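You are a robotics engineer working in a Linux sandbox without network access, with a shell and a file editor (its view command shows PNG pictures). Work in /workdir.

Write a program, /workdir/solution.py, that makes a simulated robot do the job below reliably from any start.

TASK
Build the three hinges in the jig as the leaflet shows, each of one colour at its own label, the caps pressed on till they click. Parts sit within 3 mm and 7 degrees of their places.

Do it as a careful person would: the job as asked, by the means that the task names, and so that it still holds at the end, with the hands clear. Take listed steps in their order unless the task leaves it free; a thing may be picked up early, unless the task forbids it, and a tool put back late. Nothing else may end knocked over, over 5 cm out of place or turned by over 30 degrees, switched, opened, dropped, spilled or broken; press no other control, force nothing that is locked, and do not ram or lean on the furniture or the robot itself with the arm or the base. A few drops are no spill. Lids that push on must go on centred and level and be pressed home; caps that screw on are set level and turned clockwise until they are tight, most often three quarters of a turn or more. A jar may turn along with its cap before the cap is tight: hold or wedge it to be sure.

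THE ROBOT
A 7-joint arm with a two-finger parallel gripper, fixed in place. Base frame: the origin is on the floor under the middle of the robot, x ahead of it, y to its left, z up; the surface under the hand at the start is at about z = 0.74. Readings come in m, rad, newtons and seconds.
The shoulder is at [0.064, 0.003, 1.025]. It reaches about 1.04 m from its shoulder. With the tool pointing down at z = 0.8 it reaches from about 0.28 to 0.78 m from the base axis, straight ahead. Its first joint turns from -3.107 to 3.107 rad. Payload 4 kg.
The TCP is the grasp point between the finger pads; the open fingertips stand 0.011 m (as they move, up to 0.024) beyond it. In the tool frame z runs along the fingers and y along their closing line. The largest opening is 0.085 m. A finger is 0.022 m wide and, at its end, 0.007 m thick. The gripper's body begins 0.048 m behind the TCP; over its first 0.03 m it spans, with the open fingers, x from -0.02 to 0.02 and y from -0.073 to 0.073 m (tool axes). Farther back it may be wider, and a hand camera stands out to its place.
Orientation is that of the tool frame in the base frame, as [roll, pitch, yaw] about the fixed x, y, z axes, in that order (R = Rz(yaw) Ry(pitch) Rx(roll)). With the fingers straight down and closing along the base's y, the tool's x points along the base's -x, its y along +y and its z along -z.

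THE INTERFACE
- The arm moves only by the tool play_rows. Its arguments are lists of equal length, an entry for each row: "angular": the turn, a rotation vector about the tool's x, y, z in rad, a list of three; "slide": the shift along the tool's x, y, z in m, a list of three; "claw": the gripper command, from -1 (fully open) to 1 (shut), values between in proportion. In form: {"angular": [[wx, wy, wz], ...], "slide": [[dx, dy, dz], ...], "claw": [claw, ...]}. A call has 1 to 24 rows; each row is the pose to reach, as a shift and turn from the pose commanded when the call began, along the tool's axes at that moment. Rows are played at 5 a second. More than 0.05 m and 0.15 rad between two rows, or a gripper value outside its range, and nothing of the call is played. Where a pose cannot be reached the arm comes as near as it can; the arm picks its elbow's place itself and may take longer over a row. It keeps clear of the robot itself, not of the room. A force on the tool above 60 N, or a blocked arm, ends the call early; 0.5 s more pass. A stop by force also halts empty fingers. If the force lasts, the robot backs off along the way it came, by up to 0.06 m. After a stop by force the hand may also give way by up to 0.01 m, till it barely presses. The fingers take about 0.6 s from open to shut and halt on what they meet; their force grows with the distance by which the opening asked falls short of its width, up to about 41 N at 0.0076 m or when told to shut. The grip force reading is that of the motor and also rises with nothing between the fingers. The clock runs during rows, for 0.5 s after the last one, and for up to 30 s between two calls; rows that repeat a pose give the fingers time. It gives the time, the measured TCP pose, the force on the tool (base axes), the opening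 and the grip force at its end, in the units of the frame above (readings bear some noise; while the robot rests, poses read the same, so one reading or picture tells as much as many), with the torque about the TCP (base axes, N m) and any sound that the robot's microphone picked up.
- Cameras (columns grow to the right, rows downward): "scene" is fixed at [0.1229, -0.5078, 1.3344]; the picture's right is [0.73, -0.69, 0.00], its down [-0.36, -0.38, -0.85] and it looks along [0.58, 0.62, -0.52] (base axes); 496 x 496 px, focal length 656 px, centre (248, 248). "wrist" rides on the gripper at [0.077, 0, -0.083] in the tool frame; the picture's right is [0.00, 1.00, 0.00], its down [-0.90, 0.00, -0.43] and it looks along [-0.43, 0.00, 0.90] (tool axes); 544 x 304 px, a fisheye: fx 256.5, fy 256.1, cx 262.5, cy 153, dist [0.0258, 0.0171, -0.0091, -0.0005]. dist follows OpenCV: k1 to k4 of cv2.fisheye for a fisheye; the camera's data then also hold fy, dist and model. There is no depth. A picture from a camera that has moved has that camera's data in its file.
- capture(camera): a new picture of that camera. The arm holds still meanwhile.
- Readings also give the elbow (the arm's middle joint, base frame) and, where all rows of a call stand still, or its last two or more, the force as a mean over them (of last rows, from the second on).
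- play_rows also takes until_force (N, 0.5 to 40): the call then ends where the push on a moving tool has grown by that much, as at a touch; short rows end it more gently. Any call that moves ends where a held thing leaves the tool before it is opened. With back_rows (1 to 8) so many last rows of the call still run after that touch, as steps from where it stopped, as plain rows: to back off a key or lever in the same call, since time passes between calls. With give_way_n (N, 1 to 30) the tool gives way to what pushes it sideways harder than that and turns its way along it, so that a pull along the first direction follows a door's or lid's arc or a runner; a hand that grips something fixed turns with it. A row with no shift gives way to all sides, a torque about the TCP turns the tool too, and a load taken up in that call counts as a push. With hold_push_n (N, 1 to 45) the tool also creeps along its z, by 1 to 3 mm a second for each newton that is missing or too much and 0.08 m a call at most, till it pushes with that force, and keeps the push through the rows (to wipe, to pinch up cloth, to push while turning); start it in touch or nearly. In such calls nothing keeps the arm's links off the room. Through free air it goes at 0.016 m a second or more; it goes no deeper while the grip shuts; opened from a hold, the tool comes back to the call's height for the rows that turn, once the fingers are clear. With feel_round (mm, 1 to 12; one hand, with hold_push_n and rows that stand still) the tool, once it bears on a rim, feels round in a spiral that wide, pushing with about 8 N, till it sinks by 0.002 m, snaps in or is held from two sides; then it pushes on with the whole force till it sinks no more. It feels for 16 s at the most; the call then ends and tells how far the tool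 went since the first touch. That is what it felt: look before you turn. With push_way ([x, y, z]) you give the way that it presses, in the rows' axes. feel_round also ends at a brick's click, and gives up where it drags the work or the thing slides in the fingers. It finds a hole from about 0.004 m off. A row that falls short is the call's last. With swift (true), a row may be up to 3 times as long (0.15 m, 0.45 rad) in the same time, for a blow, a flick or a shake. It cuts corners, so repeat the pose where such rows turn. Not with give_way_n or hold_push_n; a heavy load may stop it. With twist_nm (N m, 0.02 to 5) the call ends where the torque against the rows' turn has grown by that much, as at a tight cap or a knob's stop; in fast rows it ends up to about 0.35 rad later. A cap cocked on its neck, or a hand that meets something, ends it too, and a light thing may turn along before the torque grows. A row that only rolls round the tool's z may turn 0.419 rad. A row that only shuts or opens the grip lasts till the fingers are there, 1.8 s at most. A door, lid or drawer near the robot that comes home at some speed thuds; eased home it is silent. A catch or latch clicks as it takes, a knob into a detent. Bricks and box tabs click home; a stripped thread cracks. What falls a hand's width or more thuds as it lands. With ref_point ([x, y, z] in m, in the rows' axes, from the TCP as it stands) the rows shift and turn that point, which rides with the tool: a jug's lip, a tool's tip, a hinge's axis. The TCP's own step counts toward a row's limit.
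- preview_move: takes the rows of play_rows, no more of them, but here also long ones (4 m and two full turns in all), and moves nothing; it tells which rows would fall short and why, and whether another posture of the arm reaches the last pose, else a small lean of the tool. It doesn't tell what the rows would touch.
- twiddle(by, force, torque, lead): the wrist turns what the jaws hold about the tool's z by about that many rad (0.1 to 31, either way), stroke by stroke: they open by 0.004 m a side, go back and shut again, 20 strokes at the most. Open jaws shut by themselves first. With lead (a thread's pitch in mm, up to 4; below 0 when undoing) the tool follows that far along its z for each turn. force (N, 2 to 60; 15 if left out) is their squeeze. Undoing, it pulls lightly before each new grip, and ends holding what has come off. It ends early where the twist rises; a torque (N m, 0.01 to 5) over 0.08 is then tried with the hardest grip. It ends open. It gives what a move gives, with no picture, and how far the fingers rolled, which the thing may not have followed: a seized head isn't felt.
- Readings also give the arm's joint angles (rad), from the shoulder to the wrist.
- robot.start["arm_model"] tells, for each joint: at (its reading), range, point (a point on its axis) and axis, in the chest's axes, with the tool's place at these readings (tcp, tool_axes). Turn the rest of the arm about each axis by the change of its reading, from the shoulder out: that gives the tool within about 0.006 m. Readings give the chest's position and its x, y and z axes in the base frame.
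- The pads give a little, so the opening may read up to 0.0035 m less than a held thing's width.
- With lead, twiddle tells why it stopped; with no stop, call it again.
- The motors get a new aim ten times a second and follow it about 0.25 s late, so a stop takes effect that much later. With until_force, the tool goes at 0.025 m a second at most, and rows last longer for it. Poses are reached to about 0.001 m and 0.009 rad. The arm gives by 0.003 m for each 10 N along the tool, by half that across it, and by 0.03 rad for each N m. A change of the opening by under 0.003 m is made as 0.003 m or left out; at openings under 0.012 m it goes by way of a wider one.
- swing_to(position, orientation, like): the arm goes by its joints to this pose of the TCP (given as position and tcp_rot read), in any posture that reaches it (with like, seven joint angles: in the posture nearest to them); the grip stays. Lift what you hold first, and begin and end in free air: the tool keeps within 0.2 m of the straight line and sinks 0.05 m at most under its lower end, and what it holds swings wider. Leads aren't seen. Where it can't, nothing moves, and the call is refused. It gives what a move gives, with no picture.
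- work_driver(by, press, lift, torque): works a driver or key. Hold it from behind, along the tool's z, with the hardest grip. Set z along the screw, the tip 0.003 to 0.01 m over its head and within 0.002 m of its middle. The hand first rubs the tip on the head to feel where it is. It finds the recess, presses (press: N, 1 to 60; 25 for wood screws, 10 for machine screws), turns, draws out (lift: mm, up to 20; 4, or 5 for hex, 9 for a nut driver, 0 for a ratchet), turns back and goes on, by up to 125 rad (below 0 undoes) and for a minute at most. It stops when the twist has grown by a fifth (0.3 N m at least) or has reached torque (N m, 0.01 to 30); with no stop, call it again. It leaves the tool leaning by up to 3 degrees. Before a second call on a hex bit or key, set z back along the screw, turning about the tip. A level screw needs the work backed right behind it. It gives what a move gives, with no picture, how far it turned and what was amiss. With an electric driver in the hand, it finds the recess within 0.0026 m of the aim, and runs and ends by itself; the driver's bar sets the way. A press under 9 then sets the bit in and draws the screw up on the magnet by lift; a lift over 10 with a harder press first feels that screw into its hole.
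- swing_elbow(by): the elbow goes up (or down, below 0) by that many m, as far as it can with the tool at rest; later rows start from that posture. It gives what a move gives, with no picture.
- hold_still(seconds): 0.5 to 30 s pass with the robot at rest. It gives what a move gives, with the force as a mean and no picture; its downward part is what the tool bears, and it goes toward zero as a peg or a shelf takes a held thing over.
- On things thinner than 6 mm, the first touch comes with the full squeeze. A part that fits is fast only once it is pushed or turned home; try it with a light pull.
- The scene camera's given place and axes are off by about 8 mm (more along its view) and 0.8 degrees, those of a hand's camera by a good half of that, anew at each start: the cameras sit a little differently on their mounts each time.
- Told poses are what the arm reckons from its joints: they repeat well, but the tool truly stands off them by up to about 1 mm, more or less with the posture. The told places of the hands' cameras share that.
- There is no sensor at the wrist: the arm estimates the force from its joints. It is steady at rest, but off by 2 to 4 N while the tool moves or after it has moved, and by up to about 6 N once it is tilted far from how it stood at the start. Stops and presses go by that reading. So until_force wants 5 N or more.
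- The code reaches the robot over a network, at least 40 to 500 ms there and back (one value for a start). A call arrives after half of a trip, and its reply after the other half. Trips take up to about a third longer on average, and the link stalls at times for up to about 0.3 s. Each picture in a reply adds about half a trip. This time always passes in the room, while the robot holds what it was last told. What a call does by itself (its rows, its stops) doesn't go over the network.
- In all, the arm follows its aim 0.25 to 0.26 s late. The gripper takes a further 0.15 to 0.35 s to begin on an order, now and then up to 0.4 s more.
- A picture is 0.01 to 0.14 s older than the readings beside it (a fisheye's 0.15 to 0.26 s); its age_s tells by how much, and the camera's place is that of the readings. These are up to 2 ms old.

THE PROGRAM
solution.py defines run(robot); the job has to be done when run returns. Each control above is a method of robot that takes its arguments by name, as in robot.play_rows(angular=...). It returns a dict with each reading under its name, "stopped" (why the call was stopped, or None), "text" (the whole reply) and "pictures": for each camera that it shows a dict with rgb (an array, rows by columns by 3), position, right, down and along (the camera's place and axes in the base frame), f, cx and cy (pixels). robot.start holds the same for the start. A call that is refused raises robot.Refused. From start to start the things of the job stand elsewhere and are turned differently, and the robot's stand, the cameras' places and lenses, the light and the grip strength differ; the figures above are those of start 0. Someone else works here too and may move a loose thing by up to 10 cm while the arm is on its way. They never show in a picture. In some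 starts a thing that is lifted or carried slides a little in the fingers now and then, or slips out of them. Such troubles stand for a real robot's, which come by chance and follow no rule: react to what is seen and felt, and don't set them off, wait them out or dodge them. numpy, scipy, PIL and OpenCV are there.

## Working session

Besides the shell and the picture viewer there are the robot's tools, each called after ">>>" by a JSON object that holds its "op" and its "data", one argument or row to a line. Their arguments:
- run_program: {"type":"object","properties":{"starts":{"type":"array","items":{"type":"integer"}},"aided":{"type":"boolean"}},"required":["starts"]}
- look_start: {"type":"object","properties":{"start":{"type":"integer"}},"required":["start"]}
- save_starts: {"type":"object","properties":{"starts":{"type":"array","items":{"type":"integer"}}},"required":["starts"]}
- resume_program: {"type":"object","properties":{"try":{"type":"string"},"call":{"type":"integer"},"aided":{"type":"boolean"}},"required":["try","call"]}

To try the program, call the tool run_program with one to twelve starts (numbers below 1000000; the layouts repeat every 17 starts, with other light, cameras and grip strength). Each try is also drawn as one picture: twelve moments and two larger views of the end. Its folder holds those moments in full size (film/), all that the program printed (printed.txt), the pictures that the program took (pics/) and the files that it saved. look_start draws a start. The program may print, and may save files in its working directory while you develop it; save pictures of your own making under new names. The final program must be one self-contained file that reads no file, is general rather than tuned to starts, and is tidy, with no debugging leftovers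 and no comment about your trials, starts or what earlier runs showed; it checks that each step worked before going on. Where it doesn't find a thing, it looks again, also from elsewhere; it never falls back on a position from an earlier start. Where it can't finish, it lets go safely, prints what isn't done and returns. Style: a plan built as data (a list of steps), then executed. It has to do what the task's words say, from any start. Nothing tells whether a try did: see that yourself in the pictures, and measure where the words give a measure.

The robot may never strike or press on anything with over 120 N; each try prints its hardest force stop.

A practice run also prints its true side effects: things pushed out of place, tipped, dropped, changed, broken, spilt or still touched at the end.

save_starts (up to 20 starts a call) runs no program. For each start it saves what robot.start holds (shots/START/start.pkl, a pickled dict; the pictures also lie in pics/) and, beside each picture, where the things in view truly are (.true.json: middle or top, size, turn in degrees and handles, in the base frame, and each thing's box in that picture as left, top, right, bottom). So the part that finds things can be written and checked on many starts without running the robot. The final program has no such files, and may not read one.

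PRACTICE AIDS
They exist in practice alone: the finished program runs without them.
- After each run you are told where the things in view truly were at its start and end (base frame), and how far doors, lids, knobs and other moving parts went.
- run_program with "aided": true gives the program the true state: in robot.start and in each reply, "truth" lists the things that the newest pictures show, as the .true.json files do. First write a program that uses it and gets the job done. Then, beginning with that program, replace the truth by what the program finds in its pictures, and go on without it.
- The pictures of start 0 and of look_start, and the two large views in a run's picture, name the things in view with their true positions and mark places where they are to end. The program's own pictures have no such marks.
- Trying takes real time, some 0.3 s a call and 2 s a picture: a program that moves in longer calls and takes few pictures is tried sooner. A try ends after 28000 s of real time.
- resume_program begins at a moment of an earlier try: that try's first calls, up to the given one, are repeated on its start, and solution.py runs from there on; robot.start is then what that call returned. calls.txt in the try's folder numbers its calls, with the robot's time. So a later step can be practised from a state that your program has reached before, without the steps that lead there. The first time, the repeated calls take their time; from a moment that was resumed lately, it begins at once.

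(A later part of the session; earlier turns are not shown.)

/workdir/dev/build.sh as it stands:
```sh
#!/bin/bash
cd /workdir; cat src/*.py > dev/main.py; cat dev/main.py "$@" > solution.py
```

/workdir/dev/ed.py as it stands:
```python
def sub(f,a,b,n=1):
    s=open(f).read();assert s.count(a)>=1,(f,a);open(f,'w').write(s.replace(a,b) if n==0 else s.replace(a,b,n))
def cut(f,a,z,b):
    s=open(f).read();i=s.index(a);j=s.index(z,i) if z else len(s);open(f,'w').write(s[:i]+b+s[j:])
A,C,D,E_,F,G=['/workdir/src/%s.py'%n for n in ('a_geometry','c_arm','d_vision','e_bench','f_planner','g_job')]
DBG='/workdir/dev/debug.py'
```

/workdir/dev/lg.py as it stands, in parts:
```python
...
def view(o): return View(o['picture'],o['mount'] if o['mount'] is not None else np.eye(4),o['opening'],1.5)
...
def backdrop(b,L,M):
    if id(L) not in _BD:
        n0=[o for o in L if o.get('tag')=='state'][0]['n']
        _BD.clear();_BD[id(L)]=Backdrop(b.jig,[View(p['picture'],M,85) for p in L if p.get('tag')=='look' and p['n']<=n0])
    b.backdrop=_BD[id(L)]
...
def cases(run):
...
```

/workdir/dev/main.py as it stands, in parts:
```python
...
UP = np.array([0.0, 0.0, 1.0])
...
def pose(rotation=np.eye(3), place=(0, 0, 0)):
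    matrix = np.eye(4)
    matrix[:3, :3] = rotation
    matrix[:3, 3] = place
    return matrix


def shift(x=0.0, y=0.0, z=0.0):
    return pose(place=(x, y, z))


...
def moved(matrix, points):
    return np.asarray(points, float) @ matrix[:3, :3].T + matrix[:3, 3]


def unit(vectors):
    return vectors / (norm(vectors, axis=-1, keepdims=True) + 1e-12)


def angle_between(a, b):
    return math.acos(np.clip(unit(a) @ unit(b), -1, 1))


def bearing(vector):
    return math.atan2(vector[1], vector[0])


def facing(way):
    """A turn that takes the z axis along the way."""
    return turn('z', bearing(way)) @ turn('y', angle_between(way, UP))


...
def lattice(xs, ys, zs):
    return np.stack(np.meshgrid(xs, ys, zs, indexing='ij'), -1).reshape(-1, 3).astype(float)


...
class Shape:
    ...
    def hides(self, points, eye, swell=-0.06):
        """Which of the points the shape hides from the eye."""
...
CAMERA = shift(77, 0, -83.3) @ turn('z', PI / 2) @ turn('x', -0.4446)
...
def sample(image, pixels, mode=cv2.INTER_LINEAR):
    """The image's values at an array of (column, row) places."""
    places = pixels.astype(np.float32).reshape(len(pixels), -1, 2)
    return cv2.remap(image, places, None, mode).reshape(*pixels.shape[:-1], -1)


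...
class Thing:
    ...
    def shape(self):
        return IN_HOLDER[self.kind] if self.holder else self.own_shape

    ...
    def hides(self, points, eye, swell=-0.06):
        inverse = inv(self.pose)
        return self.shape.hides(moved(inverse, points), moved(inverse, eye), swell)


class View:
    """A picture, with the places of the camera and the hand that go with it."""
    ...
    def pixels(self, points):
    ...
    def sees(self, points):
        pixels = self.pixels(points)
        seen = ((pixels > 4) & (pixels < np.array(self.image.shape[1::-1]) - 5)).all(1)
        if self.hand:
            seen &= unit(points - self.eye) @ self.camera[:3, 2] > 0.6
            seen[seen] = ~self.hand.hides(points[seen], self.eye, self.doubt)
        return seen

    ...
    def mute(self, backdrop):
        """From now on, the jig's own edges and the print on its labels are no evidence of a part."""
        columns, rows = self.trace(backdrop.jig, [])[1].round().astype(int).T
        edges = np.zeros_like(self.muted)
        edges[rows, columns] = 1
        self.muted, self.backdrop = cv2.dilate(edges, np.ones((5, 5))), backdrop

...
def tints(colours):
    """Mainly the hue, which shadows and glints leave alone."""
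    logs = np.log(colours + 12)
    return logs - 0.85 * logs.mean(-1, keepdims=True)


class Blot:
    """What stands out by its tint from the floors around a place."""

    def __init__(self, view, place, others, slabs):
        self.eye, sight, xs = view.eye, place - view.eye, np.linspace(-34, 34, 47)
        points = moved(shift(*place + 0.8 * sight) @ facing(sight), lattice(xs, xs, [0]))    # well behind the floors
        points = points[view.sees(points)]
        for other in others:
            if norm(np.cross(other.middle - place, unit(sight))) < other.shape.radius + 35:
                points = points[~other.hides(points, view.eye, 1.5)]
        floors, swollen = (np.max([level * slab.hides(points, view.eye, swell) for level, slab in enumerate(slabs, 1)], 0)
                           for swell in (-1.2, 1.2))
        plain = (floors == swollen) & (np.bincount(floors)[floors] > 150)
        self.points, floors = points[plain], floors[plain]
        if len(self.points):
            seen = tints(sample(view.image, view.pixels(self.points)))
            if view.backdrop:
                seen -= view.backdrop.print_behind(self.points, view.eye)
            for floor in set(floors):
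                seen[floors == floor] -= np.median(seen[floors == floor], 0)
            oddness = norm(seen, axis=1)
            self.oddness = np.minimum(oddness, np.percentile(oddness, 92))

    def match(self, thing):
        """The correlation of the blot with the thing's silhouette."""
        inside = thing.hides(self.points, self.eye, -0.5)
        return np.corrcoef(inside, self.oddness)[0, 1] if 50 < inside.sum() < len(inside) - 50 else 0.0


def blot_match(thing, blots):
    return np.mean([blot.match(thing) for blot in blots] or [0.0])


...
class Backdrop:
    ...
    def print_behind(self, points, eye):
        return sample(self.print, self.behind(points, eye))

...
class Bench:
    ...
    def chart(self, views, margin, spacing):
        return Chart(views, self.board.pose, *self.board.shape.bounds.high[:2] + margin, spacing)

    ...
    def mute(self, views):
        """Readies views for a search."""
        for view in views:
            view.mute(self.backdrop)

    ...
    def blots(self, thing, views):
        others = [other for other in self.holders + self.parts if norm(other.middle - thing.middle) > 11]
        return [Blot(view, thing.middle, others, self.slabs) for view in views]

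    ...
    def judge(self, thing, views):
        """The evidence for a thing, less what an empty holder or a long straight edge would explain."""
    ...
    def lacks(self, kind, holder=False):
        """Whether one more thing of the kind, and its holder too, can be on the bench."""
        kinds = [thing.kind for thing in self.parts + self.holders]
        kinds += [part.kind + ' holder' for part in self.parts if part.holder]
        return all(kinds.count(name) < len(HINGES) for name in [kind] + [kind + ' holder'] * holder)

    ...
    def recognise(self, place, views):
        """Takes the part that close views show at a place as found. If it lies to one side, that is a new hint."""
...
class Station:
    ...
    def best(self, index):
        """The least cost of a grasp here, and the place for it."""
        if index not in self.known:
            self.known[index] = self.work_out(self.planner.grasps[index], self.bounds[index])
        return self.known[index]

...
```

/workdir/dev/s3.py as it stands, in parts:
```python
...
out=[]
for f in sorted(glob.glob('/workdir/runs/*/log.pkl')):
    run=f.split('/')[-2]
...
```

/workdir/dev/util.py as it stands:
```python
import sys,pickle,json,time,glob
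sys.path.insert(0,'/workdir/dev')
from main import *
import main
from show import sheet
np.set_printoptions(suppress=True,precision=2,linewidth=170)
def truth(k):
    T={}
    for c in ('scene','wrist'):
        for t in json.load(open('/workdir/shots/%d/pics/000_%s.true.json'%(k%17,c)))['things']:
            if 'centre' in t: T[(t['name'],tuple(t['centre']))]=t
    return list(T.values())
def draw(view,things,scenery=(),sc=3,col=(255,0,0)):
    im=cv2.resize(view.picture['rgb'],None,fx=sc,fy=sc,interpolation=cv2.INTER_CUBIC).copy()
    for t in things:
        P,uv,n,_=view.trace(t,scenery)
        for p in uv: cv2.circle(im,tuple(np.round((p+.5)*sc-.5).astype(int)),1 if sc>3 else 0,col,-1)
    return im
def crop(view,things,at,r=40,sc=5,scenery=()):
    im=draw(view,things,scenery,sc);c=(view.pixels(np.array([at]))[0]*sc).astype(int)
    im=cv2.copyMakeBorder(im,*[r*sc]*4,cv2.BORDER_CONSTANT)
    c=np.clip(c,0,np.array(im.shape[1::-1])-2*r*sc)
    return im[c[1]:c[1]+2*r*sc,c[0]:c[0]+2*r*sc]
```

View /workdir/tmp/a.png

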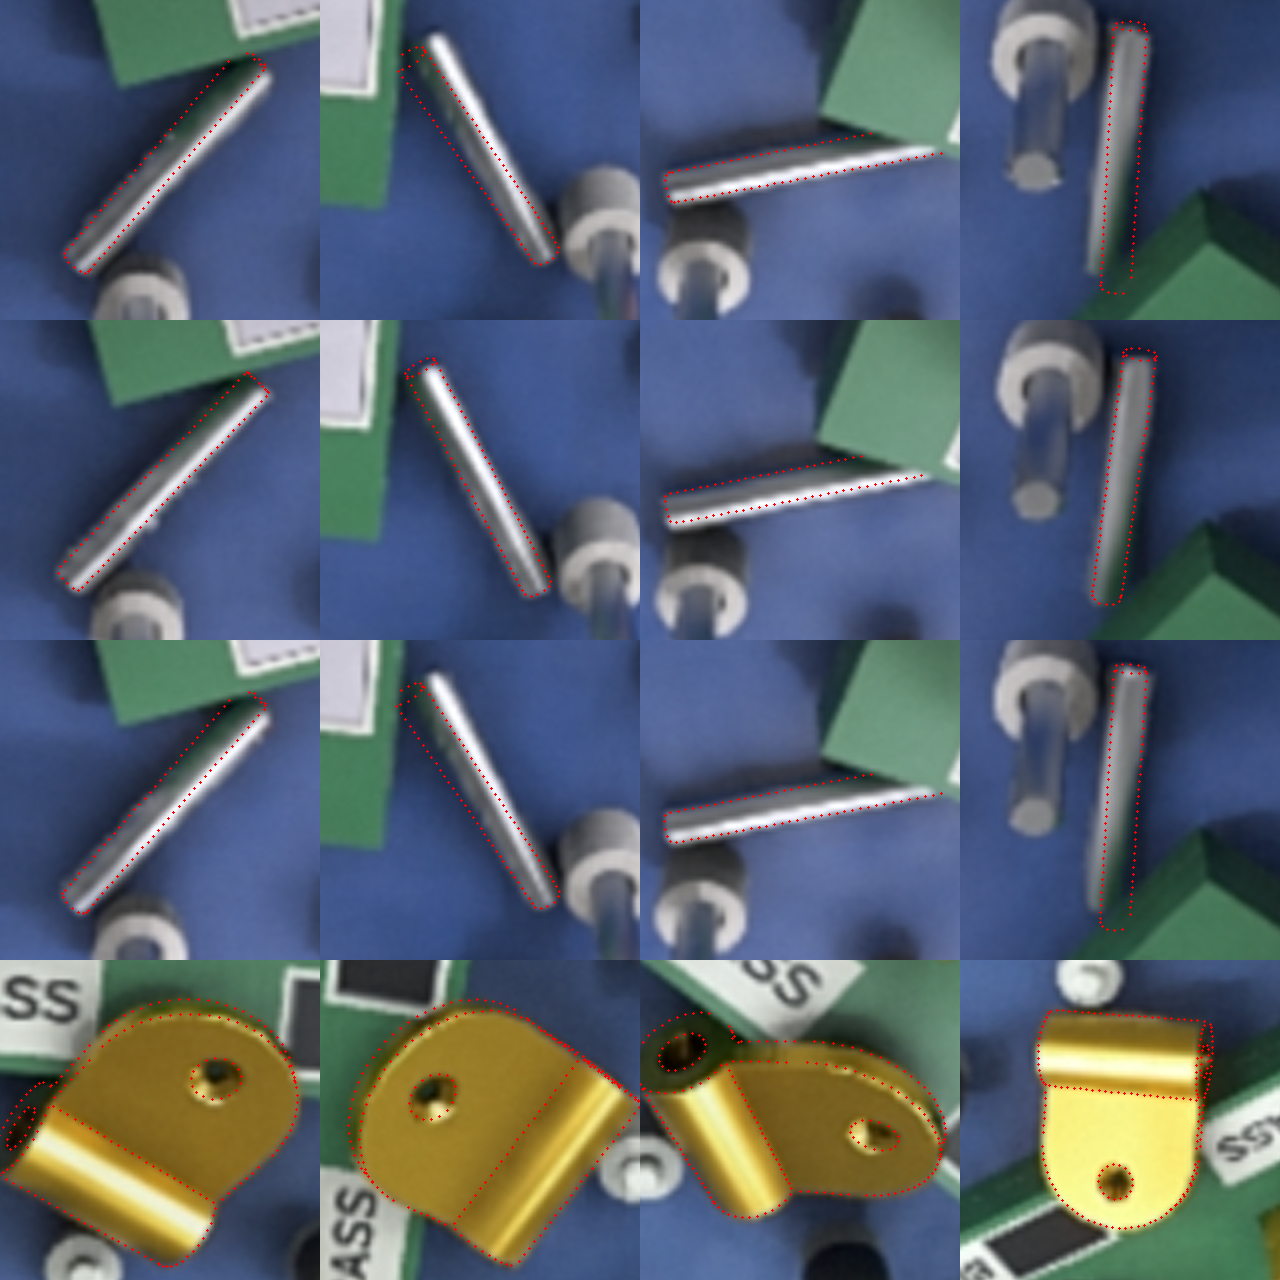

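```bash
cd /workdir && ls dev && grep -l "resume\|robot.start\[" dev/*.py; cat dev/p4.py; sed -n 30,311p src/a_geometry.py
```

```text
b1.py
b2.py
b3.py
b4.py
build.sh
c1.py
c2.py
c3.py
c4.py
c5.py
debug.py
drops.py
ed.py
g2.py
g3.py
gs.py
k1.py
lg.py
lib0.py
m1.py
m2.py
main.py
meas.py
n1.py
p1.py
p2.py
p3.py
p4.py
py
q1.py
r1.py
r2.py
s1.py
s2.py
s3.py
sets.py
show.py
t1.py
t2.py
t_search.py
util.py
v1.py
v2.py
v3.py
v4.py
v5.py
v6.py
v7.py
x1.py
x2.py
y1.py
y10.py
y11.py
y2.py
y3.py
y4.py
y5.py
y6.py
y7.py
y8.py
y9.py
z1.py
z2.py
z3.py
z4.py
z5.py
z6.py
z7.py
z8.py
dev/lib0.py
dev/main.py
dev/t2.py
from p1 import *
def benches(pats):
    for pat in pats:
      for run in sorted(glob.glob('/workdir/runs/'+pat+'*')):
        name=run.split('/')[-1];S=[o for o in LOG(name) if o.get('tag')=='state' and len(o['state']['parts'])==15 and not any(p['placed'] for p in o['state']['parts'])]
        if S: yield name,restore(S[0]['state'])
if __name__=='__main__':
  for name,b in benches(sys.argv[1:]):
    B=Builder(R(int(name[9:])));B.bench=b;print('==',name,int(name[9:])%17)
    for p in [p for p in b.parts if not is_upright(p)]:
        for _ in range(2):
            if not is_upright(p) and step(B,p,None) is None: break
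    for kind in SEATS:
        for h in HINGES:
            p=min([p for p in b.parts if p.kind==kind and not p.placed and p.hinge in (h,None)],key=lambda p:p.hinge is None);p.hinge=h;seat=B.bench.seat(kind,h)
            for n in range(4):
                r=step(B,p,seat)
                if r is None: p.pose=seat.pose;p.holder=False
                if r is not False: p.placed=True;break

def pose(rotation=np.eye(3), place=(0, 0, 0)):
    matrix = np.eye(4)
    matrix[:3, :3] = rotation
    matrix[:3, 3] = place
    return matrix


def shift(x=0.0, y=0.0, z=0.0):
    return pose(place=(x, y, z))


def turn(axis, angle):
    i, j = {'x': (1, 2), 'y': (2, 0), 'z': (0, 1)}[axis]
    matrix = np.eye(4)
    matrix[i, i] = matrix[j, j] = math.cos(angle)
    matrix[j, i], matrix[i, j] = math.sin(angle), -math.sin(angle)
    return matrix


def twist(step):
    """The pose of a shift and a rotation vector."""
    return pose(Rotation.from_rotvec(step[3:]).as_matrix(), step[:3])


def untwist(matrix):
    return np.r_[matrix[:3, 3], Rotation.from_matrix(matrix[:3, :3]).as_rotvec()]


def moved(matrix, points):
    return np.asarray(points, float) @ matrix[:3, :3].T + matrix[:3, 3]


def unit(vectors):
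    return vectors / (norm(vectors, axis=-1, keepdims=True) + 1e-12)


def angle_between(a, b):
    return math.acos(np.clip(unit(a) @ unit(b), -1, 1))


def bearing(vector):
    return math.atan2(vector[1], vector[0])


def facing(way):
    """A turn that takes the z axis along the way."""
    return turn('z', bearing(way)) @ turn('y', angle_between(way, UP))


def yaws(where, count):
    return [where @ turn('z', yaw) for yaw in np.linspace(0, 2 * PI, count, endpoint=False)]


def spread(low, high, spacing):
    return np.linspace(low, high, max(2, math.ceil((high - low) / spacing) + 1))


def lattice(xs, ys, zs):
    return np.stack(np.meshgrid(xs, ys, zs, indexing='ij'), -1).reshape(-1, 3).astype(float)


# ---------------------------------------------------------------- shapes
# An edge is an array with a row (point, direction) for each sample of it.

def line(start, end, spacing=1.5):
    start, end = np.array(start, float), np.array(end, float)
    count = max(1, round(norm(end - start) / spacing))
    points = start + np.outer((np.arange(count) + 0.5) / count, end - start)
    return np.c_[points, np.tile(unit(end - start), (count, 1))]


def ring(radius, frame=np.eye(4), spacing=1.5):
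    angles = np.linspace(0, 2 * PI, round(2 * PI * radius / spacing), endpoint=False)
    cos, sin, zero = np.cos(angles), np.sin(angles), 0 * angles
    return moved_edge(frame, np.c_[radius * cos, radius * sin, zero, -sin, cos, zero])


def outline(xs, ys, z, spacing):
    corners = [(xs[i], ys[j], z) for i, j in ((0, 0), (1, 0), (1, 1), (0, 1))]
    return np.vstack([line(corners[i - 1], corners[i], spacing) for i in range(4)])


def moved_edge(frame, edge):
    return np.c_[moved(frame, edge[:, :3]), edge[:, 3:] @ frame[:3, :3].T]


def slab_span(starts, ways, low, high):
    """Where rays enter and leave the space between two parallel planes."""
    ways = np.where(abs(ways) < 1e-9, 1e-9, ways)
    a, b = (low - starts) / ways, (high - starts) / ways
    return np.minimum(a, b), np.maximum(a, b)


def round_span(starts, ways, radius):
    """Where rays enter and leave a circle or a ball about the origin."""
    a, b = (ways ** 2).sum(1) + 1e-12, (starts * ways).sum(1)
    root = np.sqrt(np.maximum(b * b - a * ((starts ** 2).sum(1) - radius ** 2), 0))
    return (-b - root) / a, (-b + root) / a


class Box:
    def __init__(self, xs, ys, zs):
        self.low, self.high = np.sort(np.array([xs, ys, zs], float)).T

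    def distance(self, points):
        excess = np.maximum(self.low - points, points - self.high)
        return norm(np.maximum(excess, 0), axis=1) + np.minimum(excess.max(1), 0)

    def span(self, starts, ways, swell):
        enter, leave = slab_span(starts, ways, self.low - swell, self.high + swell)
        return enter.max(1), leave.min(1)

    def corners(self):
        return lattice(*zip(self.low, self.high))

    def edges(self, eye, spacing):
        pairs = itertools.combinations(self.corners(), 2)
        return np.vstack([line(a, b, spacing) for a, b in pairs if (a != b).sum() == 1])

    def skin(self, spacing):
        points = lattice(*[spread(a, b, spacing) for a, b in zip(self.low, self.high)])
        return points[self.distance(points) > -0.01]


class Rod:
    """A cylinder along the z axis of its frame."""

    def __init__(self, radius, low, high, frame=np.eye(4)):
        self.radius, self.low, self.high = radius, low, high
        self.frame, self.inverse = frame, inv(frame)

    def distance(self, points):
        x, y, z = moved(self.inverse, points).T
        return np.maximum(np.hypot(x, y) - self.radius, np.maximum(self.low - z, z - self.high))

    def span(self, starts, ways, swell):
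        starts, ways = moved(self.inverse, starts), ways @ self.frame[:3, :3]
        side = round_span(starts[:, :2], ways[:, :2], self.radius + swell)
        ends = slab_span(starts[:, 2], ways[:, 2], self.low - swell, self.high + swell)
        return np.maximum(side[0], ends[0]), np.minimum(side[1], ends[1])

    def edges(self, eye, spacing):
        eye = moved(self.inverse, eye)
        edges = [ring(self.radius, shift(z=z), spacing) for z in (self.low, self.high)]
        if norm(eye[:2]) > self.radius:
            for sign in (-1, 1):
                angle = bearing(eye) + sign * math.acos(self.radius / norm(eye[:2]))
                x, y = self.radius * math.cos(angle), self.radius * math.sin(angle)
                edges.append(line((x, y, self.low), (x, y, self.high), spacing))
        return moved_edge(self.frame, np.vstack(edges))

    def skin(self, spacing):
        rings = [ring(self.radius, shift(z=z), spacing) for z in spread(self.low, self.high, spacing)]
        return moved(self.frame, np.vstack(rings)[:, :3])


class Ball:
    def __init__(self, radius, height):
        self.radius, self.centre = radius, height * UP

    def distance(self, points):
        return norm(points - self.centre, axis=1) - self.radius

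    def span(self, starts, ways, swell):
        return round_span(starts - self.centre, ways, self.radius + swell)

    def edges(self, eye, spacing):
        sight = eye - self.centre
        lift = self.radius ** 2 / norm(sight)
        frame = shift(*self.centre) @ facing(sight) @ shift(z=lift)
        return ring(math.sqrt(self.radius ** 2 - lift ** 2), frame, spacing)

    def skin(self, spacing):
        return self.centre + self.radius * unit(Box(*[(-1, 1)] * 3).skin(spacing / self.radius))


class Shape:
    """Solids, and marks on their faces such as the mouths of holes."""

    def __init__(self, solids, marks=(), spacing=1.5):
        self.solids, self.marks, self.spacing = list(solids), list(marks), spacing
        self.skin = np.vstack([solid.skin(2.5 * spacing) for solid in solids])
        low, high = self.skin.min(0), self.skin.max(0)
        self.bounds, self.middle = Box(*zip(low, high)), (low + high) / 2
        self.radius = norm(high - low) / 2

    def __add__(self, other):
        return Shape(self.solids + other.solids, self.marks + other.marks)

    def distance(self, points):
        return np.min([solid.distance(points) for solid in self.solids], 0)

    def hides(self, points, eye, swell=-0.06):
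        """Which of the points the shape hides from the eye."""
        ways = unit(eye - points)
        hidden = np.zeros(len(points), bool)
        for solid in self.solids:
            enter, leave = solid.span(points, ways, swell)
            hidden |= leave > np.maximum(enter, 0) + 0.2
        return hidden

    def edges(self, eye):
        """The edges that the eye can see."""
        edges = list(self.marks)
        for solid in self.solids:
            edge = solid.edges(eye, self.spacing)
            for other in self.solids:
                if other is not solid:
                    edge = edge[other.distance(edge[:, :3]) > 0.03]
            edges.append(edge)
        edges = np.vstack(edges)
        return edges[~self.hides(edges[:, :3], eye)]


def leaf_marks(half, holes):
    """Screw holes, countersunk on one face, and the seams of plate and knuckle."""
    marks = [line((8.55, y, 0), (8.55, y, LEAF_HEIGHT)) for y in (-half, half)]
    for (x, z), (y, radius) in itertools.product(holes, ((half, 2.2), (-half, 4.0))):
        marks.append(ring(radius, shift(x, y, z) @ turn('x', PI / 2)))
    return marks


def jig_marks():
    """The keyhole pockets and their labels."""
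    marks = []
    for pocket in POCKETS:
        keyhole = np.vstack([ring(9.25, shift(z=POCKET_DEPTH), 2.5), outline((0, 46), (-2.65, 2.65), POCKET_DEPTH, 2.5)])
        in_slot = (keyhole[:, 0] > 0) & (abs(keyhole[:, 1]) < 2.6) & (keyhole[:, 0] < 10)
        keyhole = keyhole[~in_slot & (norm(keyhole[:, :2], axis=1) > 9.2)]
        label = outline(*LABEL, POCKET_DEPTH, 4)
        marks += [moved_edge(pocket, keyhole), moved_edge(pocket, label)]
    return marks


# A part's frame has its origin in the middle of the lower end, z along the
# hinge's axis and x along a leaf's plate.
KNUCKLE, LEAF_HEIGHT, BORE, CAP_BALL = 8.8, 36.0, 4.1, 14.3
TABLE_HEIGHT, BOARD_THICKNESS, JIG_HEIGHT, POCKET_DEPTH = 740.0, 10.0, 22.0, 12.0
POCKETS = [shift(x, 6, JIG_HEIGHT - POCKET_DEPTH) for x in (-105, -5, 95)]
LABEL = (-23.3, 47), (-33, -14.7)
SHAPES = {
    'square leaf': Shape(
        [Rod(KNUCKLE, 0, LEAF_HEIGHT), Box((0, 44.8), (-2.25, 2.25), (0, LEAF_HEIGHT))],
        [ring(BORE, shift(z=LEAF_HEIGHT))] + leaf_marks(2.25, [(20, 18), (34, 9), (34, 27)])),
    'round leaf': Shape(
        [Rod(KNUCKLE, 0, LEAF_HEIGHT), Box((0, 21.7), (-2.1, 2.1), (0, LEAF_HEIGHT)),
         Rod(18, -2.1, 2.1, shift(21.7, 0, 18) @ turn('x', PI / 2))],
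        [ring(BORE), ring(BORE, shift(z=LEAF_HEIGHT))] + leaf_marks(2.1, [(29, 18)])),
    'pin': Shape([Rod(3.9, 1, 52), Rod(2.9, 0, 53)]),
    'washer': Shape([Rod(KNUCKLE, 0, 5)], [ring(4.45), ring(4.45, shift(z=5))]),
    'cap': Shape([Rod(4, 0, 6.7), Rod(8.75, 6.7, CAP_BALL), Ball(8.75, CAP_BALL)]),
    'pin holder': Shape([Rod(8.5, 0, 16)], [ring(4.3, shift(z=16))]),
    'washer holder': Shape([Rod(6, -9, 0), Rod(3.2, 0, 7)]),
    'cap holder': Shape([Rod(8.5, -1, 6.6)], [ring(4.3, shift(z=6.6))]),
    'jig': Shape([Box((-150, 150), (-30, 30), (0, JIG_HEIGHT))], jig_marks(), 3),
    'label': Shape([Box(*LABEL, (POCKET_DEPTH - 1, POCKET_DEPTH))], spacing=5),
    'leaflet': Shape([Box((-201, 201), (0, 4), (0, 295))], spacing=5),
}
LEAVES = ('square leaf', 'round leaf')
SLIM_PIN = Shape([Rod(2.9, 0.3, 52.7)])
IN_HOLDER = {kind: SHAPES[kind] + SHAPES[kind + ' holder'] for kind in ('pin', 'washer', 'cap')}

# The ways in which parts rest: the pose on a floor at z = 0, the height of the
# outline that shows from above, and in how many directions it is looked for.
Rest = namedtuple('Rest', 'kind pose level turns holder')
ON_ITS_SIDE = turn('x', PI / 2)
CAP_RESTS = [shift(z=-moved(tilt, SHAPES['cap'].skin)[:, 2].min()) @ tilt
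             for tilt in (turn('x', angle) for angle in (0, 0.9, 1.64, 2.43, PI))]
RESTS = [
    Rest('square leaf', shift(), 36, 48, False),
    Rest('round leaf', shift(), 36, 48, False),
    Rest('square leaf', shift(z=KNUCKLE) @ turn('y', 0.147) @ ON_ITS_SIDE, 7, 48, False),
    Rest('round leaf', shift(z=KNUCKLE) @ turn('y', 0.169) @ ON_ITS_SIDE, 7, 48, False),
    Rest('pin', shift(), 16, 1, True),
    Rest('pin', shift(z=3.9) @ ON_ITS_SIDE, 4, 48, False),
    Rest('washer', shift(z=9), 14, 1, True),
    Rest('washer', shift(), 5, 1, False),
    Rest('cap', shift(z=1), 15, 1, True),
    Rest('cap', CAP_RESTS[2], 8, 24, False),
    Rest('cap holder', shift(z=1), 8, 1, False),
]
```

```bash
cd /workdir && cat dev/z6.py | head -20; cat > dev/c6.py <<'E'
"collects the close looks at which a cap is lacking"
from lg import *
import copy as cp
def lostcaps(b,T): return [t for t in T if 'cap' in t['name'] and all(norm(moved(p.pose,p.own_shape.middle)-np.array(t['centre'])*1e3)>6 for p in b.parts if p.kind=='cap')]
if __name__=='__main__':
  out=[]
  for f in sorted(glob.glob('/workdir/runs/*/log.pkl')):
    run=f.split('/')[-2]
    if run<'016': continue
    seen={}
    try:
      for n,b,p,vs,T in cases(run):
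        if not b.lacks('cap'): continue
        key=(sum(q.placed for q in b.parts),tuple((p[:2]//25).astype(int)))
        seen[key]=seen.get(key,0)+1
        ts=[t for t in lostcaps(b,T) if norm(np.array(t['centre'][:2])*1e3-p[:2])<45]
        if seen[key]>(2 if ts else 1): continue
        b.backdrop=cp.copy(b.backdrop);b.backdrop.chart=cp.copy(b.backdrop.chart);b.backdrop.chart.views=[]
        pickle.dump((b,p,[(v.picture,inv(v.tool@CAMERA)@v.camera) for v in vs],ts),open('/workdir/tmp/caps/%s_%d.pkl'%(run,n),'wb'))
        print(run,n,p.round(),[(t['centre'],t['tilt']) for t in ts],flush=True)
    except Exception as e: print(run,'failed',repr(e))
E
mkdir -p tmp/caps && dev/py dev/c6.py | cut -c1-110 | awk '{printf "%s | ", $0; if (NR%2==0) print ""}'; du -sh tmp/caps
```

```text
from lg import *
import os
def lost(b,T):
    out=[]
    for t in T:
        if 'jig' in t['name'] or not any(k in t['name'] for k in ('square','round','pin','washer','cap')): continue
        c=np.array(t['centre'])*1e3
        if all(norm(moved(p.pose,p.own_shape.middle)-c)>9 for p in b.parts) and all(norm(c-d)>5 for _,d in out): out.append((t['name']+' %d'%t['tilt'],c))
    return out
def rank(hs,c): return next((i for i,h in enumerate(hs) if norm((h-c)[:2])<28),None)
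def all_searches(pats):
    for pat in pats:
        for run in sorted(glob.glob('/workdir/runs/'+pat+'*')):
            name=run.split('/')[-1]
            for n,b,new,old,T in searches(name):
                if len(new)==len(old): yield name,n,b,new,old,T
if __name__=='__main__':
  for name,n,b,new,old,T in all_searches(sys.argv[1:]):
    t0=time.time();b.hints=[];ch=b.changes(new,old);G=b.resting(b.chart(new,110,1.3));b.hint_at(G,new)
    R=b.ranked([g for g in G if b.is_vacant(g)],new)
017_start25 724 [645.  74. 784.] [([0.633, 0.06, 0.781], 94)] | 017_start25 774 [625.  60. 762.] [([0.633, 0.06, 0.781], 94)] | 
017_start25 794 [828. 231. 752.] [] | 017_start25 812 [679.  68. 784.] [] | 
017_start25 1021 [ 830. -133.  752.] [] | 017_start25 1039 [623.  60. 762.] [([0.633, 0.06, 0.781], 94)] | 
017_start25 1059 [829.   5. 752.] [] | 017_start25 1295 [664. -18. 784.] [] | 
017_start25 1536 [685. 114. 784.] [] | 017_start25 1740 [627.  60. 762.] [([0.633, 0.06, 0.781], 94)] | 
017_start25 1779 [829.  75. 752.] [] | 017_start25 2503 [677.  68. 784.] [([0.633, 0.06, 0.781], 94)] | 
017_start25 2738 [666. -28. 784.] [] | 018_start101 74 [466. 260. 752.] [] | 
018_start101 87 [ 563. -207.  762.] [([0.563, -0.207, 0.759], 94)] | 018_start101 102 [ 541. -171.  762.] [([0.54, -0.129, 0.762], 0)] | 
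018_start101 118 [ 540. -129.  762.] [([0.54, -0.129, 0.762], 0)] | 018_start102 65 [591. -95. 763.] [([0.591, -0.095, 0.759], 94)] | 
018_start106 74 [ 304. -858.  753.] [] | 018_start106 88 [ 179. -696.  763.] [([0.179, -0.697, 0.759], 94)] | 
018_start106 101 [ 191. -644.  763.] [([0.22, -0.614, 0.762], 0)] | 018_start106 165 [ 179. -696.  763.] [([0.179, -0.697, 0.759], 94)] | 
018_start107 72 [325. 443. 752.] [] | 018_start107 86 [695. 261. 762.] [([0.696, 0.261, 0.759], 94)] | 
018_start107 160 [465. 238. 752.] [([0.465, 0.238, 0.749], 94)] | 018_start109 66 [498. 258. 753.] [] | 
018_start109 83 [ 585. -212.  763.] [([0.585, -0.212, 0.759], 94)] | 019_start100 741 [657.  52. 785.] [] | 
019_start100 742 [899. 104. 753.] [] | 019_start101 74 [467. 260. 752.] [] | 
019_start101 92 [ 563. -207.  762.] [([0.563, -0.207, 0.759], 94)] | 019_start102 64 [591. -95. 762.] [([0.591, -0.095, 0.759], 94)] | 
019_start106 74 [ 304. -858.  753.] [] | 019_start106 92 [ 179. -696.  763.] [([0.179, -0.697, 0.759], 94)] | 
019_start106 182 [ 501. -123.  753.] [([0.502, -0.125, 0.749], 94)] | 019_start109 66 [498. 258. 752.] [] | 
019_start109 83 [ 585. -212.  762.] [([0.585, -0.212, 0.759], 94)] | 019_start109 680 [590. -87. 762.] [([0.573, -0.053, 0.761], 139)] | 
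019_start109 695 [574. -52. 762.] [([0.573, -0.053, 0.761], 139)] | 019_start109 830 [ 469. -149.  752.] [([0.467, -0.148, 0.751], 139)] | 
019_start109 964 [ 470. -150.  752.] [([0.468, -0.149, 0.751], 139)] | 019_start123 78 [ 304. -860.  752.] [] | 
019_start123 96 [ 179. -698.  762.] [([0.179, -0.697, 0.759], 94)] | 019_start123 186 [ 503. -124.  752.] [([0.502, -0.124, 0.749], 94)] | 
020_start101 74 [ 693. -230.  761.] [] | 020_start101 94 [467. 260. 751.] [] | 
020_start101 111 [ 564. -207.  761.] [([0.563, -0.207, 0.759], 94)] | 020_start106 72 [ 304. -858.  752.] [] | 
020_start106 90 [ 179. -696.  762.] [([0.179, -0.697, 0.759], 94)] | 020_start106 180 [ 501. -123.  752.] [([0.498, -0.126, 0.749], 94)] | 
020_start109 66 [498. 258. 753.] [] | 020_start109 83 [ 555. -305.  763.] [] | 
020_start109 100 [ 585. -212.  763.] [([0.585, -0.212, 0.759], 94)] | 020_start109 569 [ 590. -172.  763.] [([0.615, -0.139, 0.759], 94)] | 
020_start109 584 [ 615. -139.  763.] [([0.615, -0.139, 0.759], 94)] | 020_start109 626 [470. -98. 753.] [([0.473, -0.099, 0.749], 94)] | 
020_start140 72 [ 304. -859.  752.] [] | 020_start140 90 [ 179. -697.  762.] [([0.179, -0.697, 0.759], 94)] | 
020_start140 180 [ 502. -123.  752.] [([0.503, -0.125, 0.749], 94)] | 020_start152 75 [466. 260. 752.] [] | 
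020_start152 92 [ 562. -207.  762.] [([0.563, -0.207, 0.759], 94)] | 020_start160 66 [500. 256. 753.] [] | 
020_start160 85 [ 586. -213.  763.] [([0.585, -0.212, 0.759], 94)] | 021_start160 66 [500. 257. 753.] [] | 
021_start160 85 [ 586. -213.  763.] [([0.585, -0.212, 0.759], 94)] | 021_start160 845 [ 591. -122.  763.] [] | 
021_start160 860 [561. -78. 763.] [([0.561, -0.078, 0.759], 90)] | 021_start160 905 [ 471. -140.  753.] [([0.471, -0.141, 0.749], 90)] | 
021_start160 953 [ 475. -139.  753.] [([0.471, -0.141, 0.749], 90)] | 021_start160 973 [ 833. -168.  753.] [] | 
021_start160 994 [707.   8. 785.] [] | 021_start160 1201 [ 477. -139.  753.] [([0.471, -0.141, 0.749], 90)] | 
021_start160 1237 [831. 106. 753.] [] | 021_start160 1465 [831.  10. 753.] [] | 
021_start160 1694 [ 477. -139.  753.] [([0.471, -0.141, 0.749], 90)] | 021_start160 1714 [926. 452. 753.] [] | 
021_start160 2701 [ 831. -180.  753.] [] | 021_start160 2724 [911. 230. 753.] [] | 
021_start171 774 [ 669. -220.  762.] [] | 021_start171 789 [ 699. -260.  762.] [([0.699, -0.259, 0.759], 94)] | 
021_start171 834 [500. 139. 752.] [([0.5, 0.14, 0.749], 94)] | 021_start174 73 [ 305. -860.  752.] [] | 
021_start174 90 [ 180. -697.  762.] [([0.179, -0.697, 0.759], 94)] | 021_start174 180 [ 502. -125.  752.] [([0.502, -0.125, 0.749], 94)] | 
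021_start182 862 [697.  11. 763.] [([0.696, 0.013, 0.761], 0)] | 021_start186 68 [466. 261. 753.] [] | 
021_start186 87 [ 563. -207.  763.] [([0.563, -0.207, 0.759], 94)] | 021_start186 1110 [573. -49. 763.] [([0.573, -0.049, 0.761], 0)] | 
021_start186 1142 [601.  19. 763.] [([0.603, 0.05, 0.759], 94)] | 021_start186 1159 [603.  50. 763.] [([0.603, 0.05, 0.759], 94)] | 
021_start186 1204 [391. 416. 753.] [([0.392, 0.416, 0.749], 94)] | 021_start186 1255 [397. 409. 753.] [([0.392, 0.416, 0.749], 94)] | 
021_start186 1279 [696. -13. 785.] [] | 021_start186 1294 [704.  63. 763.] [] | 
021_start186 1501 [400. 405. 753.] [([0.392, 0.416, 0.749], 94)] | 021_start186 1791 [650. 185. 763.] [] | 
021_start186 2040 [658.  87. 785.] [] | 543M	tmp/caps
```

```bash
cd /workdir && cat > dev/c7.py <<'E'
"replays the cap cases; argument: variant, part of the set (0/1), patterns"
from lg import *
import main
def load(f):
    b,p,vs,ts=pickle.load(open(f,'rb'));vs=[View(pic,M,85) for pic,M in vs];b.mute(vs);return b,p,vs,ts
def variant(name):
    if name=='cur': return
    def init(self, view, place, others, slabs):
        self.eye, sight, xs = view.eye, place - view.eye, np.linspace(-34, 34, 47)
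        points = moved(shift(*place + 0.8 * sight) @ facing(sight), lattice(xs, xs, [0]))
        points = points[view.sees(points)]
        for other in others:
            if norm(np.cross(other.middle - place, unit(sight))) < other.shape.radius + 35:
                points = points[~other.hides(points, view.eye, 1.5)]
        floors, swollen = (np.max([level * slab.hides(points, view.eye, swell) for level, slab in enumerate(slabs, 1)], 0) for swell in (-1.2, 1.2))
        plain = (floors == swollen) & (np.bincount(floors)[floors] > 150)
        self.points, floors = points[plain], floors[plain]
        if len(self.points):
            seen = tints(sample(view.image, view.pixels(self.points)))
            if view.backdrop: seen -= view.backdrop.print_behind(self.points, view.eye)
            for floor in set(floors): seen[floors == floor] -= np.median(seen[floors == floor], 0)
            light=seen.mean(1);hue=seen-light[:,None]
            F={'a':[norm(seen,axis=1),norm(hue,axis=1),np.maximum(light,0)],
               'b':[norm(seen,axis=1),norm(hue,axis=1),np.maximum(light,0),hue[:,0]-hue[:,2]],
               'c':[norm(seen,axis=1),np.maximum(light,0),hue[:,0]-hue[:,2]]}[name]
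            F=np.array(F).T;F=np.minimum(F,np.percentile(F,92,axis=0)+1e-6*np.arange(len(F))[:,None]/len(F))
            self.basis=np.linalg.qr(F-F.mean(0))[0];self.oddness=F[:,0]
    def match(self,thing):
        inside = thing.hides(self.points, self.eye, -0.5)
        return norm(unit(inside-inside.mean())@self.basis) if 50 < inside.sum() < len(inside) - 50 else 0.0
    Blot.__init__,Blot.match=init,match
if __name__=='__main__':
    variant(sys.argv[1])
    fs=sorted(f for pat in sys.argv[2:] or [''] for f in glob.glob('/workdir/tmp/caps/%s*'%pat))
    for f in fs:
        b,p,vs,ts=load(f);pre=list(b.parts);b.hints=[]
        only=b.lacks;b.lacks=lambda kind,holder=False:kind.startswith('cap') and only(kind,holder)
        b.recognise(p,vs);new=[q for q in b.parts if q not in pre]
        def d(x): return min([norm(x-np.array(t['centre'])*1e3) for t in ts] or [99])
        print(f[18:-4],[(round(norm(np.array(t['centre'][:2])*1e3-p[:2])),t['tilt']) for t in ts],'->',['%s d%.1f t%.0f y%.0f e%.2f m%.2f'%('h'*q.holder,d(moved(q.pose,q.own_shape.middle)),math.degrees(angle_between(q.pose[:3,2],UP)),math.degrees(bearing(q.pose[:3,2])),b.judge(q,vs).share,blot_match(q,b.blots(q,vs))) for q in new],['hint d%.0f'%d(h) for h in b.hints],flush=True)
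E
P="021_start160_905 021_start160_953 021_start160_1201 021_start186_1204 021_start186_1255 021_start171_834 021_start174_180 019_start109_830"
(for v in a b; do echo $v; dev/py dev/c7.py $v $P; done > tmp/o1.txt &  for v in c cur; do echo $v; dev/py dev/c7.py $v $P; done > tmp/o2.txt; wait); cat tmp/o1.txt tmp/o2.txt
```

```text
a
019_start109_830 [(2, 139)] -> [' d0.7 t139 y-15 e0.77 m0.91'] []
021_start160_1201 [(6, 90)] -> [' d0.6 t94 y-89 e0.48 m0.86'] []
021_start160_905 [(1, 90)] -> [' d0.6 t94 y-89 e0.53 m0.87'] []
021_start160_953 [(4, 90)] -> [' d0.6 t94 y-89 e0.48 m0.86'] []
021_start171_834 [(1, 94)] -> [' d0.5 t94 y90 e0.81 m0.96'] []
021_start174_180 [(0, 94)] -> [' d0.7 t94 y-89 e0.81 m0.94'] []
021_start186_1204 [(1, 94)] -> [' d0.8 t94 y-31 e0.57 m0.83'] []
021_start186_1255 [(8, 94)] -> [' d0.8 t94 y-30 e0.53 m0.83'] []
b
019_start109_830 [(2, 139)] -> [' d0.7 t139 y-15 e0.77 m0.91'] []
021_start160_1201 [(6, 90)] -> [' d0.6 t94 y-89 e0.49 m0.86'] []
021_start160_905 [(1, 90)] -> [' d0.6 t94 y-89 e0.53 m0.88'] []
021_start160_953 [(4, 90)] -> [' d0.6 t94 y-89 e0.48 m0.87'] []
021_start171_834 [(1, 94)] -> [' d0.5 t94 y90 e0.81 m0.96'] []
021_start174_180 [(0, 94)] -> [' d0.7 t94 y-89 e0.81 m0.94'] []
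021_start186_1204 [(1, 94)] -> [' d0.8 t94 y-31 e0.56 m0.83'] []
021_start186_1255 [(8, 94)] -> [' d0.8 t94 y-30 e0.54 m0.83'] []
c
019_start109_830 [(2, 139)] -> [' d0.7 t139 y-15 e0.77 m0.90'] []
021_start160_1201 [(6, 90)] -> [' d0.5 t94 y-89 e0.40 m0.78'] []
021_start160_905 [(1, 90)] -> [' d0.6 t94 y-89 e0.50 m0.84'] []
021_start160_953 [(4, 90)] -> [' d0.6 t94 y-89 e0.42 m0.81'] []
021_start171_834 [(1, 94)] -> [' d0.5 t94 y90 e0.81 m0.96'] []
021_start174_180 [(0, 94)] -> [' d0.6 t94 y-88 e0.80 m0.94'] []
021_start186_1204 [(1, 94)] -> [' d0.9 t94 y-31 e0.49 m0.76'] []
021_start186_1255 [(8, 94)] -> [' d0.8 t94 y-31 e0.43 m0.75'] []
cur
019_start109_830 [(2, 139)] -> [' d0.7 t139 y-15 e0.76 m0.89'] []
021_start160_1201 [(6, 90)] -> [] []
021_start160_905 [(1, 90)] -> [] []
021_start160_953 [(4, 90)] -> [] []
021_start171_834 [(1, 94)] -> [' d0.5 t94 y90 e0.80 m0.96'] []
021_start174_180 [(0, 94)] -> [' d0.6 t94 y-89 e0.79 m0.93'] []
021_start186_1204 [(1, 94)] -> [] []
021_start186_1255 [(8, 94)] -> [] []
```

```bash
cd /workdir && dev/py - <<'E'
from ed import *
sub(D,'''            oddness = norm(seen, axis=1)
            self.oddness = np.minimum(oddness, np.percentile(oddness, 92))
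''','''            light = seen.mean(1)
            cues = np.c_[norm(seen, axis=1), norm(seen - light[:, None], axis=1), np.maximum(light, 0)]
            cues = np.minimum(cues, np.percentile(cues, 92, axis=0))
            self.cues = np.linalg.qr(cues - cues.mean(0))[0]
''')
sub(D,'''        """The correlation of the blot with the thing's silhouette."""
        inside = thing.hides(self.points, self.eye, -0.5)
        return np.corrcoef(inside, self.oddness)[0, 1] if 50 < inside.sum() < len(inside) - 50 else 0.0''','''        """The correlation of the thing's silhouette with the mix of the cues that suits it best."""
        inside = thing.hides(self.points, self.eye, -0.5)
        return norm(unit(inside - inside.mean()) @ self.cues) if 50 < inside.sum() < len(inside) - 50 else 0.0''')
sub(D,'"""What stands out by its tint from the floors around a place."""','"""What stands out from the floors around a place, by its tint, its hue alone or its brightness."""')
E
bash dev/build.sh dev/debug.py; (dev/py dev/c7.py cur 017 018 019 020_start10 > tmp/o1.txt & dev/py dev/c7.py cur 020_start14 020_start15 020_start16 021 > tmp/o2.txt; wait); cat tmp/o1.txt tmp/o2.txt | grep -v "\[\] -> \[\] \[\]" | sed 's/_start/_/'
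```

```text
Still running in the background as job /tmp/bash_jobs.1000/fc012adc3d9b (pid 10119).
```

```bash
cd /workdir; cat /tmp/bash_jobs.1000/fc012adc3d9b/rc; cat tmp/o1.txt tmp/o2.txt | grep -v "\[\] -> \[\] \[\]" | sed 's/_start/_/'
```

```text
0
017_25_1039 [(10, 94)] -> [' d0.5 t94 y-74 e0.57 m0.74'] []
017_25_1740 [(6, 94)] -> [' d0.5 t94 y-73 e0.55 m0.74'] []
017_25_2503 [(45, 94)] -> [] []
017_25_724 [(19, 94)] -> [' d4.3 t52 y-92 e0.26 m0.71'] []
017_25_774 [(8, 94)] -> [' d0.4 t94 y-73 e0.60 m0.74'] []
018_101_102 [(42, 0)] -> [] ['hint d1']
018_101_118 [(1, 0)] -> ['h d1.0 t0 y-75 e0.66 m0.84'] []
018_101_87 [(0, 94)] -> [' d0.5 t94 y98 e0.72 m0.95'] []
018_102_65 [(0, 94)] -> [' d0.8 t94 y86 e0.75 m0.95'] []
018_106_101 [(41, 0)] -> [] []
018_106_165 [(1, 94)] -> [' d1.2 t94 y-51 e0.65 m0.94'] []
018_106_88 [(1, 94)] -> [' d1.4 t94 y-50 e0.62 m0.94'] []
018_107_160 [(0, 94)] -> [' d0.8 t94 y124 e0.79 m0.95'] []
018_107_86 [(1, 94)] -> [' d1.4 t94 y38 e0.64 m0.94'] []
018_109_83 [(0, 94)] -> [' d0.4 t94 y-99 e0.78 m0.96'] []
019_101_92 [(0, 94)] -> [' d0.7 t94 y98 e0.68 m0.95'] []
019_102_64 [(0, 94)] -> [' d0.7 t94 y85 e0.74 m0.95'] []
019_106_182 [(2, 94)] -> [' d1.2 t94 y-90 e0.81 m0.94'] []
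019_106_92 [(1, 94)] -> [' d1.4 t94 y-48 e0.64 m0.94'] []
019_109_680 [(38, 139)] -> [] ['hint d2']
019_109_695 [(1, 139)] -> [' d0.5 t139 y20 e0.83 m0.94'] []
019_109_83 [(0, 94)] -> [' d0.2 t94 y-99 e0.78 m0.95'] []
019_109_830 [(2, 139)] -> [' d0.7 t139 y-15 e0.77 m0.91'] []
019_109_964 [(2, 139)] -> [' d0.4 t139 y-16 e0.78 m0.91'] []
019_123_186 [(1, 94)] -> [' d2.0 t94 y-88 e0.79 m0.95'] []
019_123_96 [(1, 94)] -> [' d1.1 t94 y-51 e0.67 m0.95'] []
020_101_111 [(1, 94)] -> [' d0.9 t94 y98 e0.66 m0.95'] []
020_106_180 [(5, 94)] -> [' d0.9 t94 y-89 e0.80 m0.94'] []
020_106_90 [(1, 94)] -> [' d1.2 t94 y-50 e0.66 m0.95'] []
020_109_100 [(0, 94)] -> [' d0.6 t94 y-98 e0.75 m0.95'] []
020_109_569 [(42, 94)] -> [] ['hint d1']
020_109_584 [(0, 94)] -> [' d0.6 t94 y-120 e0.77 m0.96'] []
020_109_626 [(3, 94)] -> [' d0.9 t94 y-90 e0.80 m0.95'] []
020_140_180 [(3, 94)] -> [' d0.8 t94 y-87 e0.74 m0.95'] []
020_140_90 [(0, 94)] -> [' d0.2 t94 y-49 e0.56 m0.95'] []
020_152_92 [(1, 94)] -> [' d0.9 t94 y98 e0.61 m0.95'] []
020_160_85 [(1, 94)] -> [' d1.7 t94 y-97 e0.74 m0.95'] []
021_160_1201 [(6, 90)] -> [' d0.6 t94 y-89 e0.48 m0.86'] []
021_160_1694 [(6, 90)] -> [' d0.7 t94 y-89 e0.49 m0.87'] []
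021_160_845 [] -> [] ['hint d99']
021_160_85 [(1, 94)] -> [' d1.6 t94 y-97 e0.78 m0.95'] []
021_160_860 [(0, 90)] -> [' d0.7 t94 y-59 e0.56 m0.90'] []
021_160_905 [(1, 90)] -> [' d0.6 t94 y-89 e0.53 m0.87'] []
021_160_953 [(4, 90)] -> [' d0.6 t94 y-89 e0.48 m0.86'] []
021_171_774 [] -> [] ['hint d99']
021_171_789 [(1, 94)] -> [' d0.3 t94 y85 e0.73 m0.95'] []
021_171_834 [(1, 94)] -> [' d0.5 t94 y90 e0.81 m0.96'] []
021_174_180 [(0, 94)] -> [' d0.7 t94 y-89 e0.81 m0.94'] []
021_174_90 [(1, 94)] -> [' d0.8 t94 y-49 e0.68 m0.95'] []
021_182_862 [(2, 0)] -> [' d2.6 t0 y0 e1.00 m0.95'] []
021_186_1110 [(0, 0)] -> [' d1.3 t0 y0 e0.59 m0.85'] []
021_186_1142 [(31, 94)] -> [] ['hint d1']
021_186_1159 [(0, 94)] -> [' d0.6 t94 y165 e0.63 m0.88'] []
021_186_1204 [(1, 94)] -> [' d0.8 t94 y-31 e0.57 m0.83'] []
021_186_1255 [(8, 94)] -> [' d0.8 t94 y-30 e0.53 m0.83'] []
021_186_1501 [(14, 94)] -> [' d0.9 t94 y-31 e0.52 m0.83'] []
021_186_87 [(0, 94)] -> [' d0.6 t94 y101 e0.69 m0.95'] []
```

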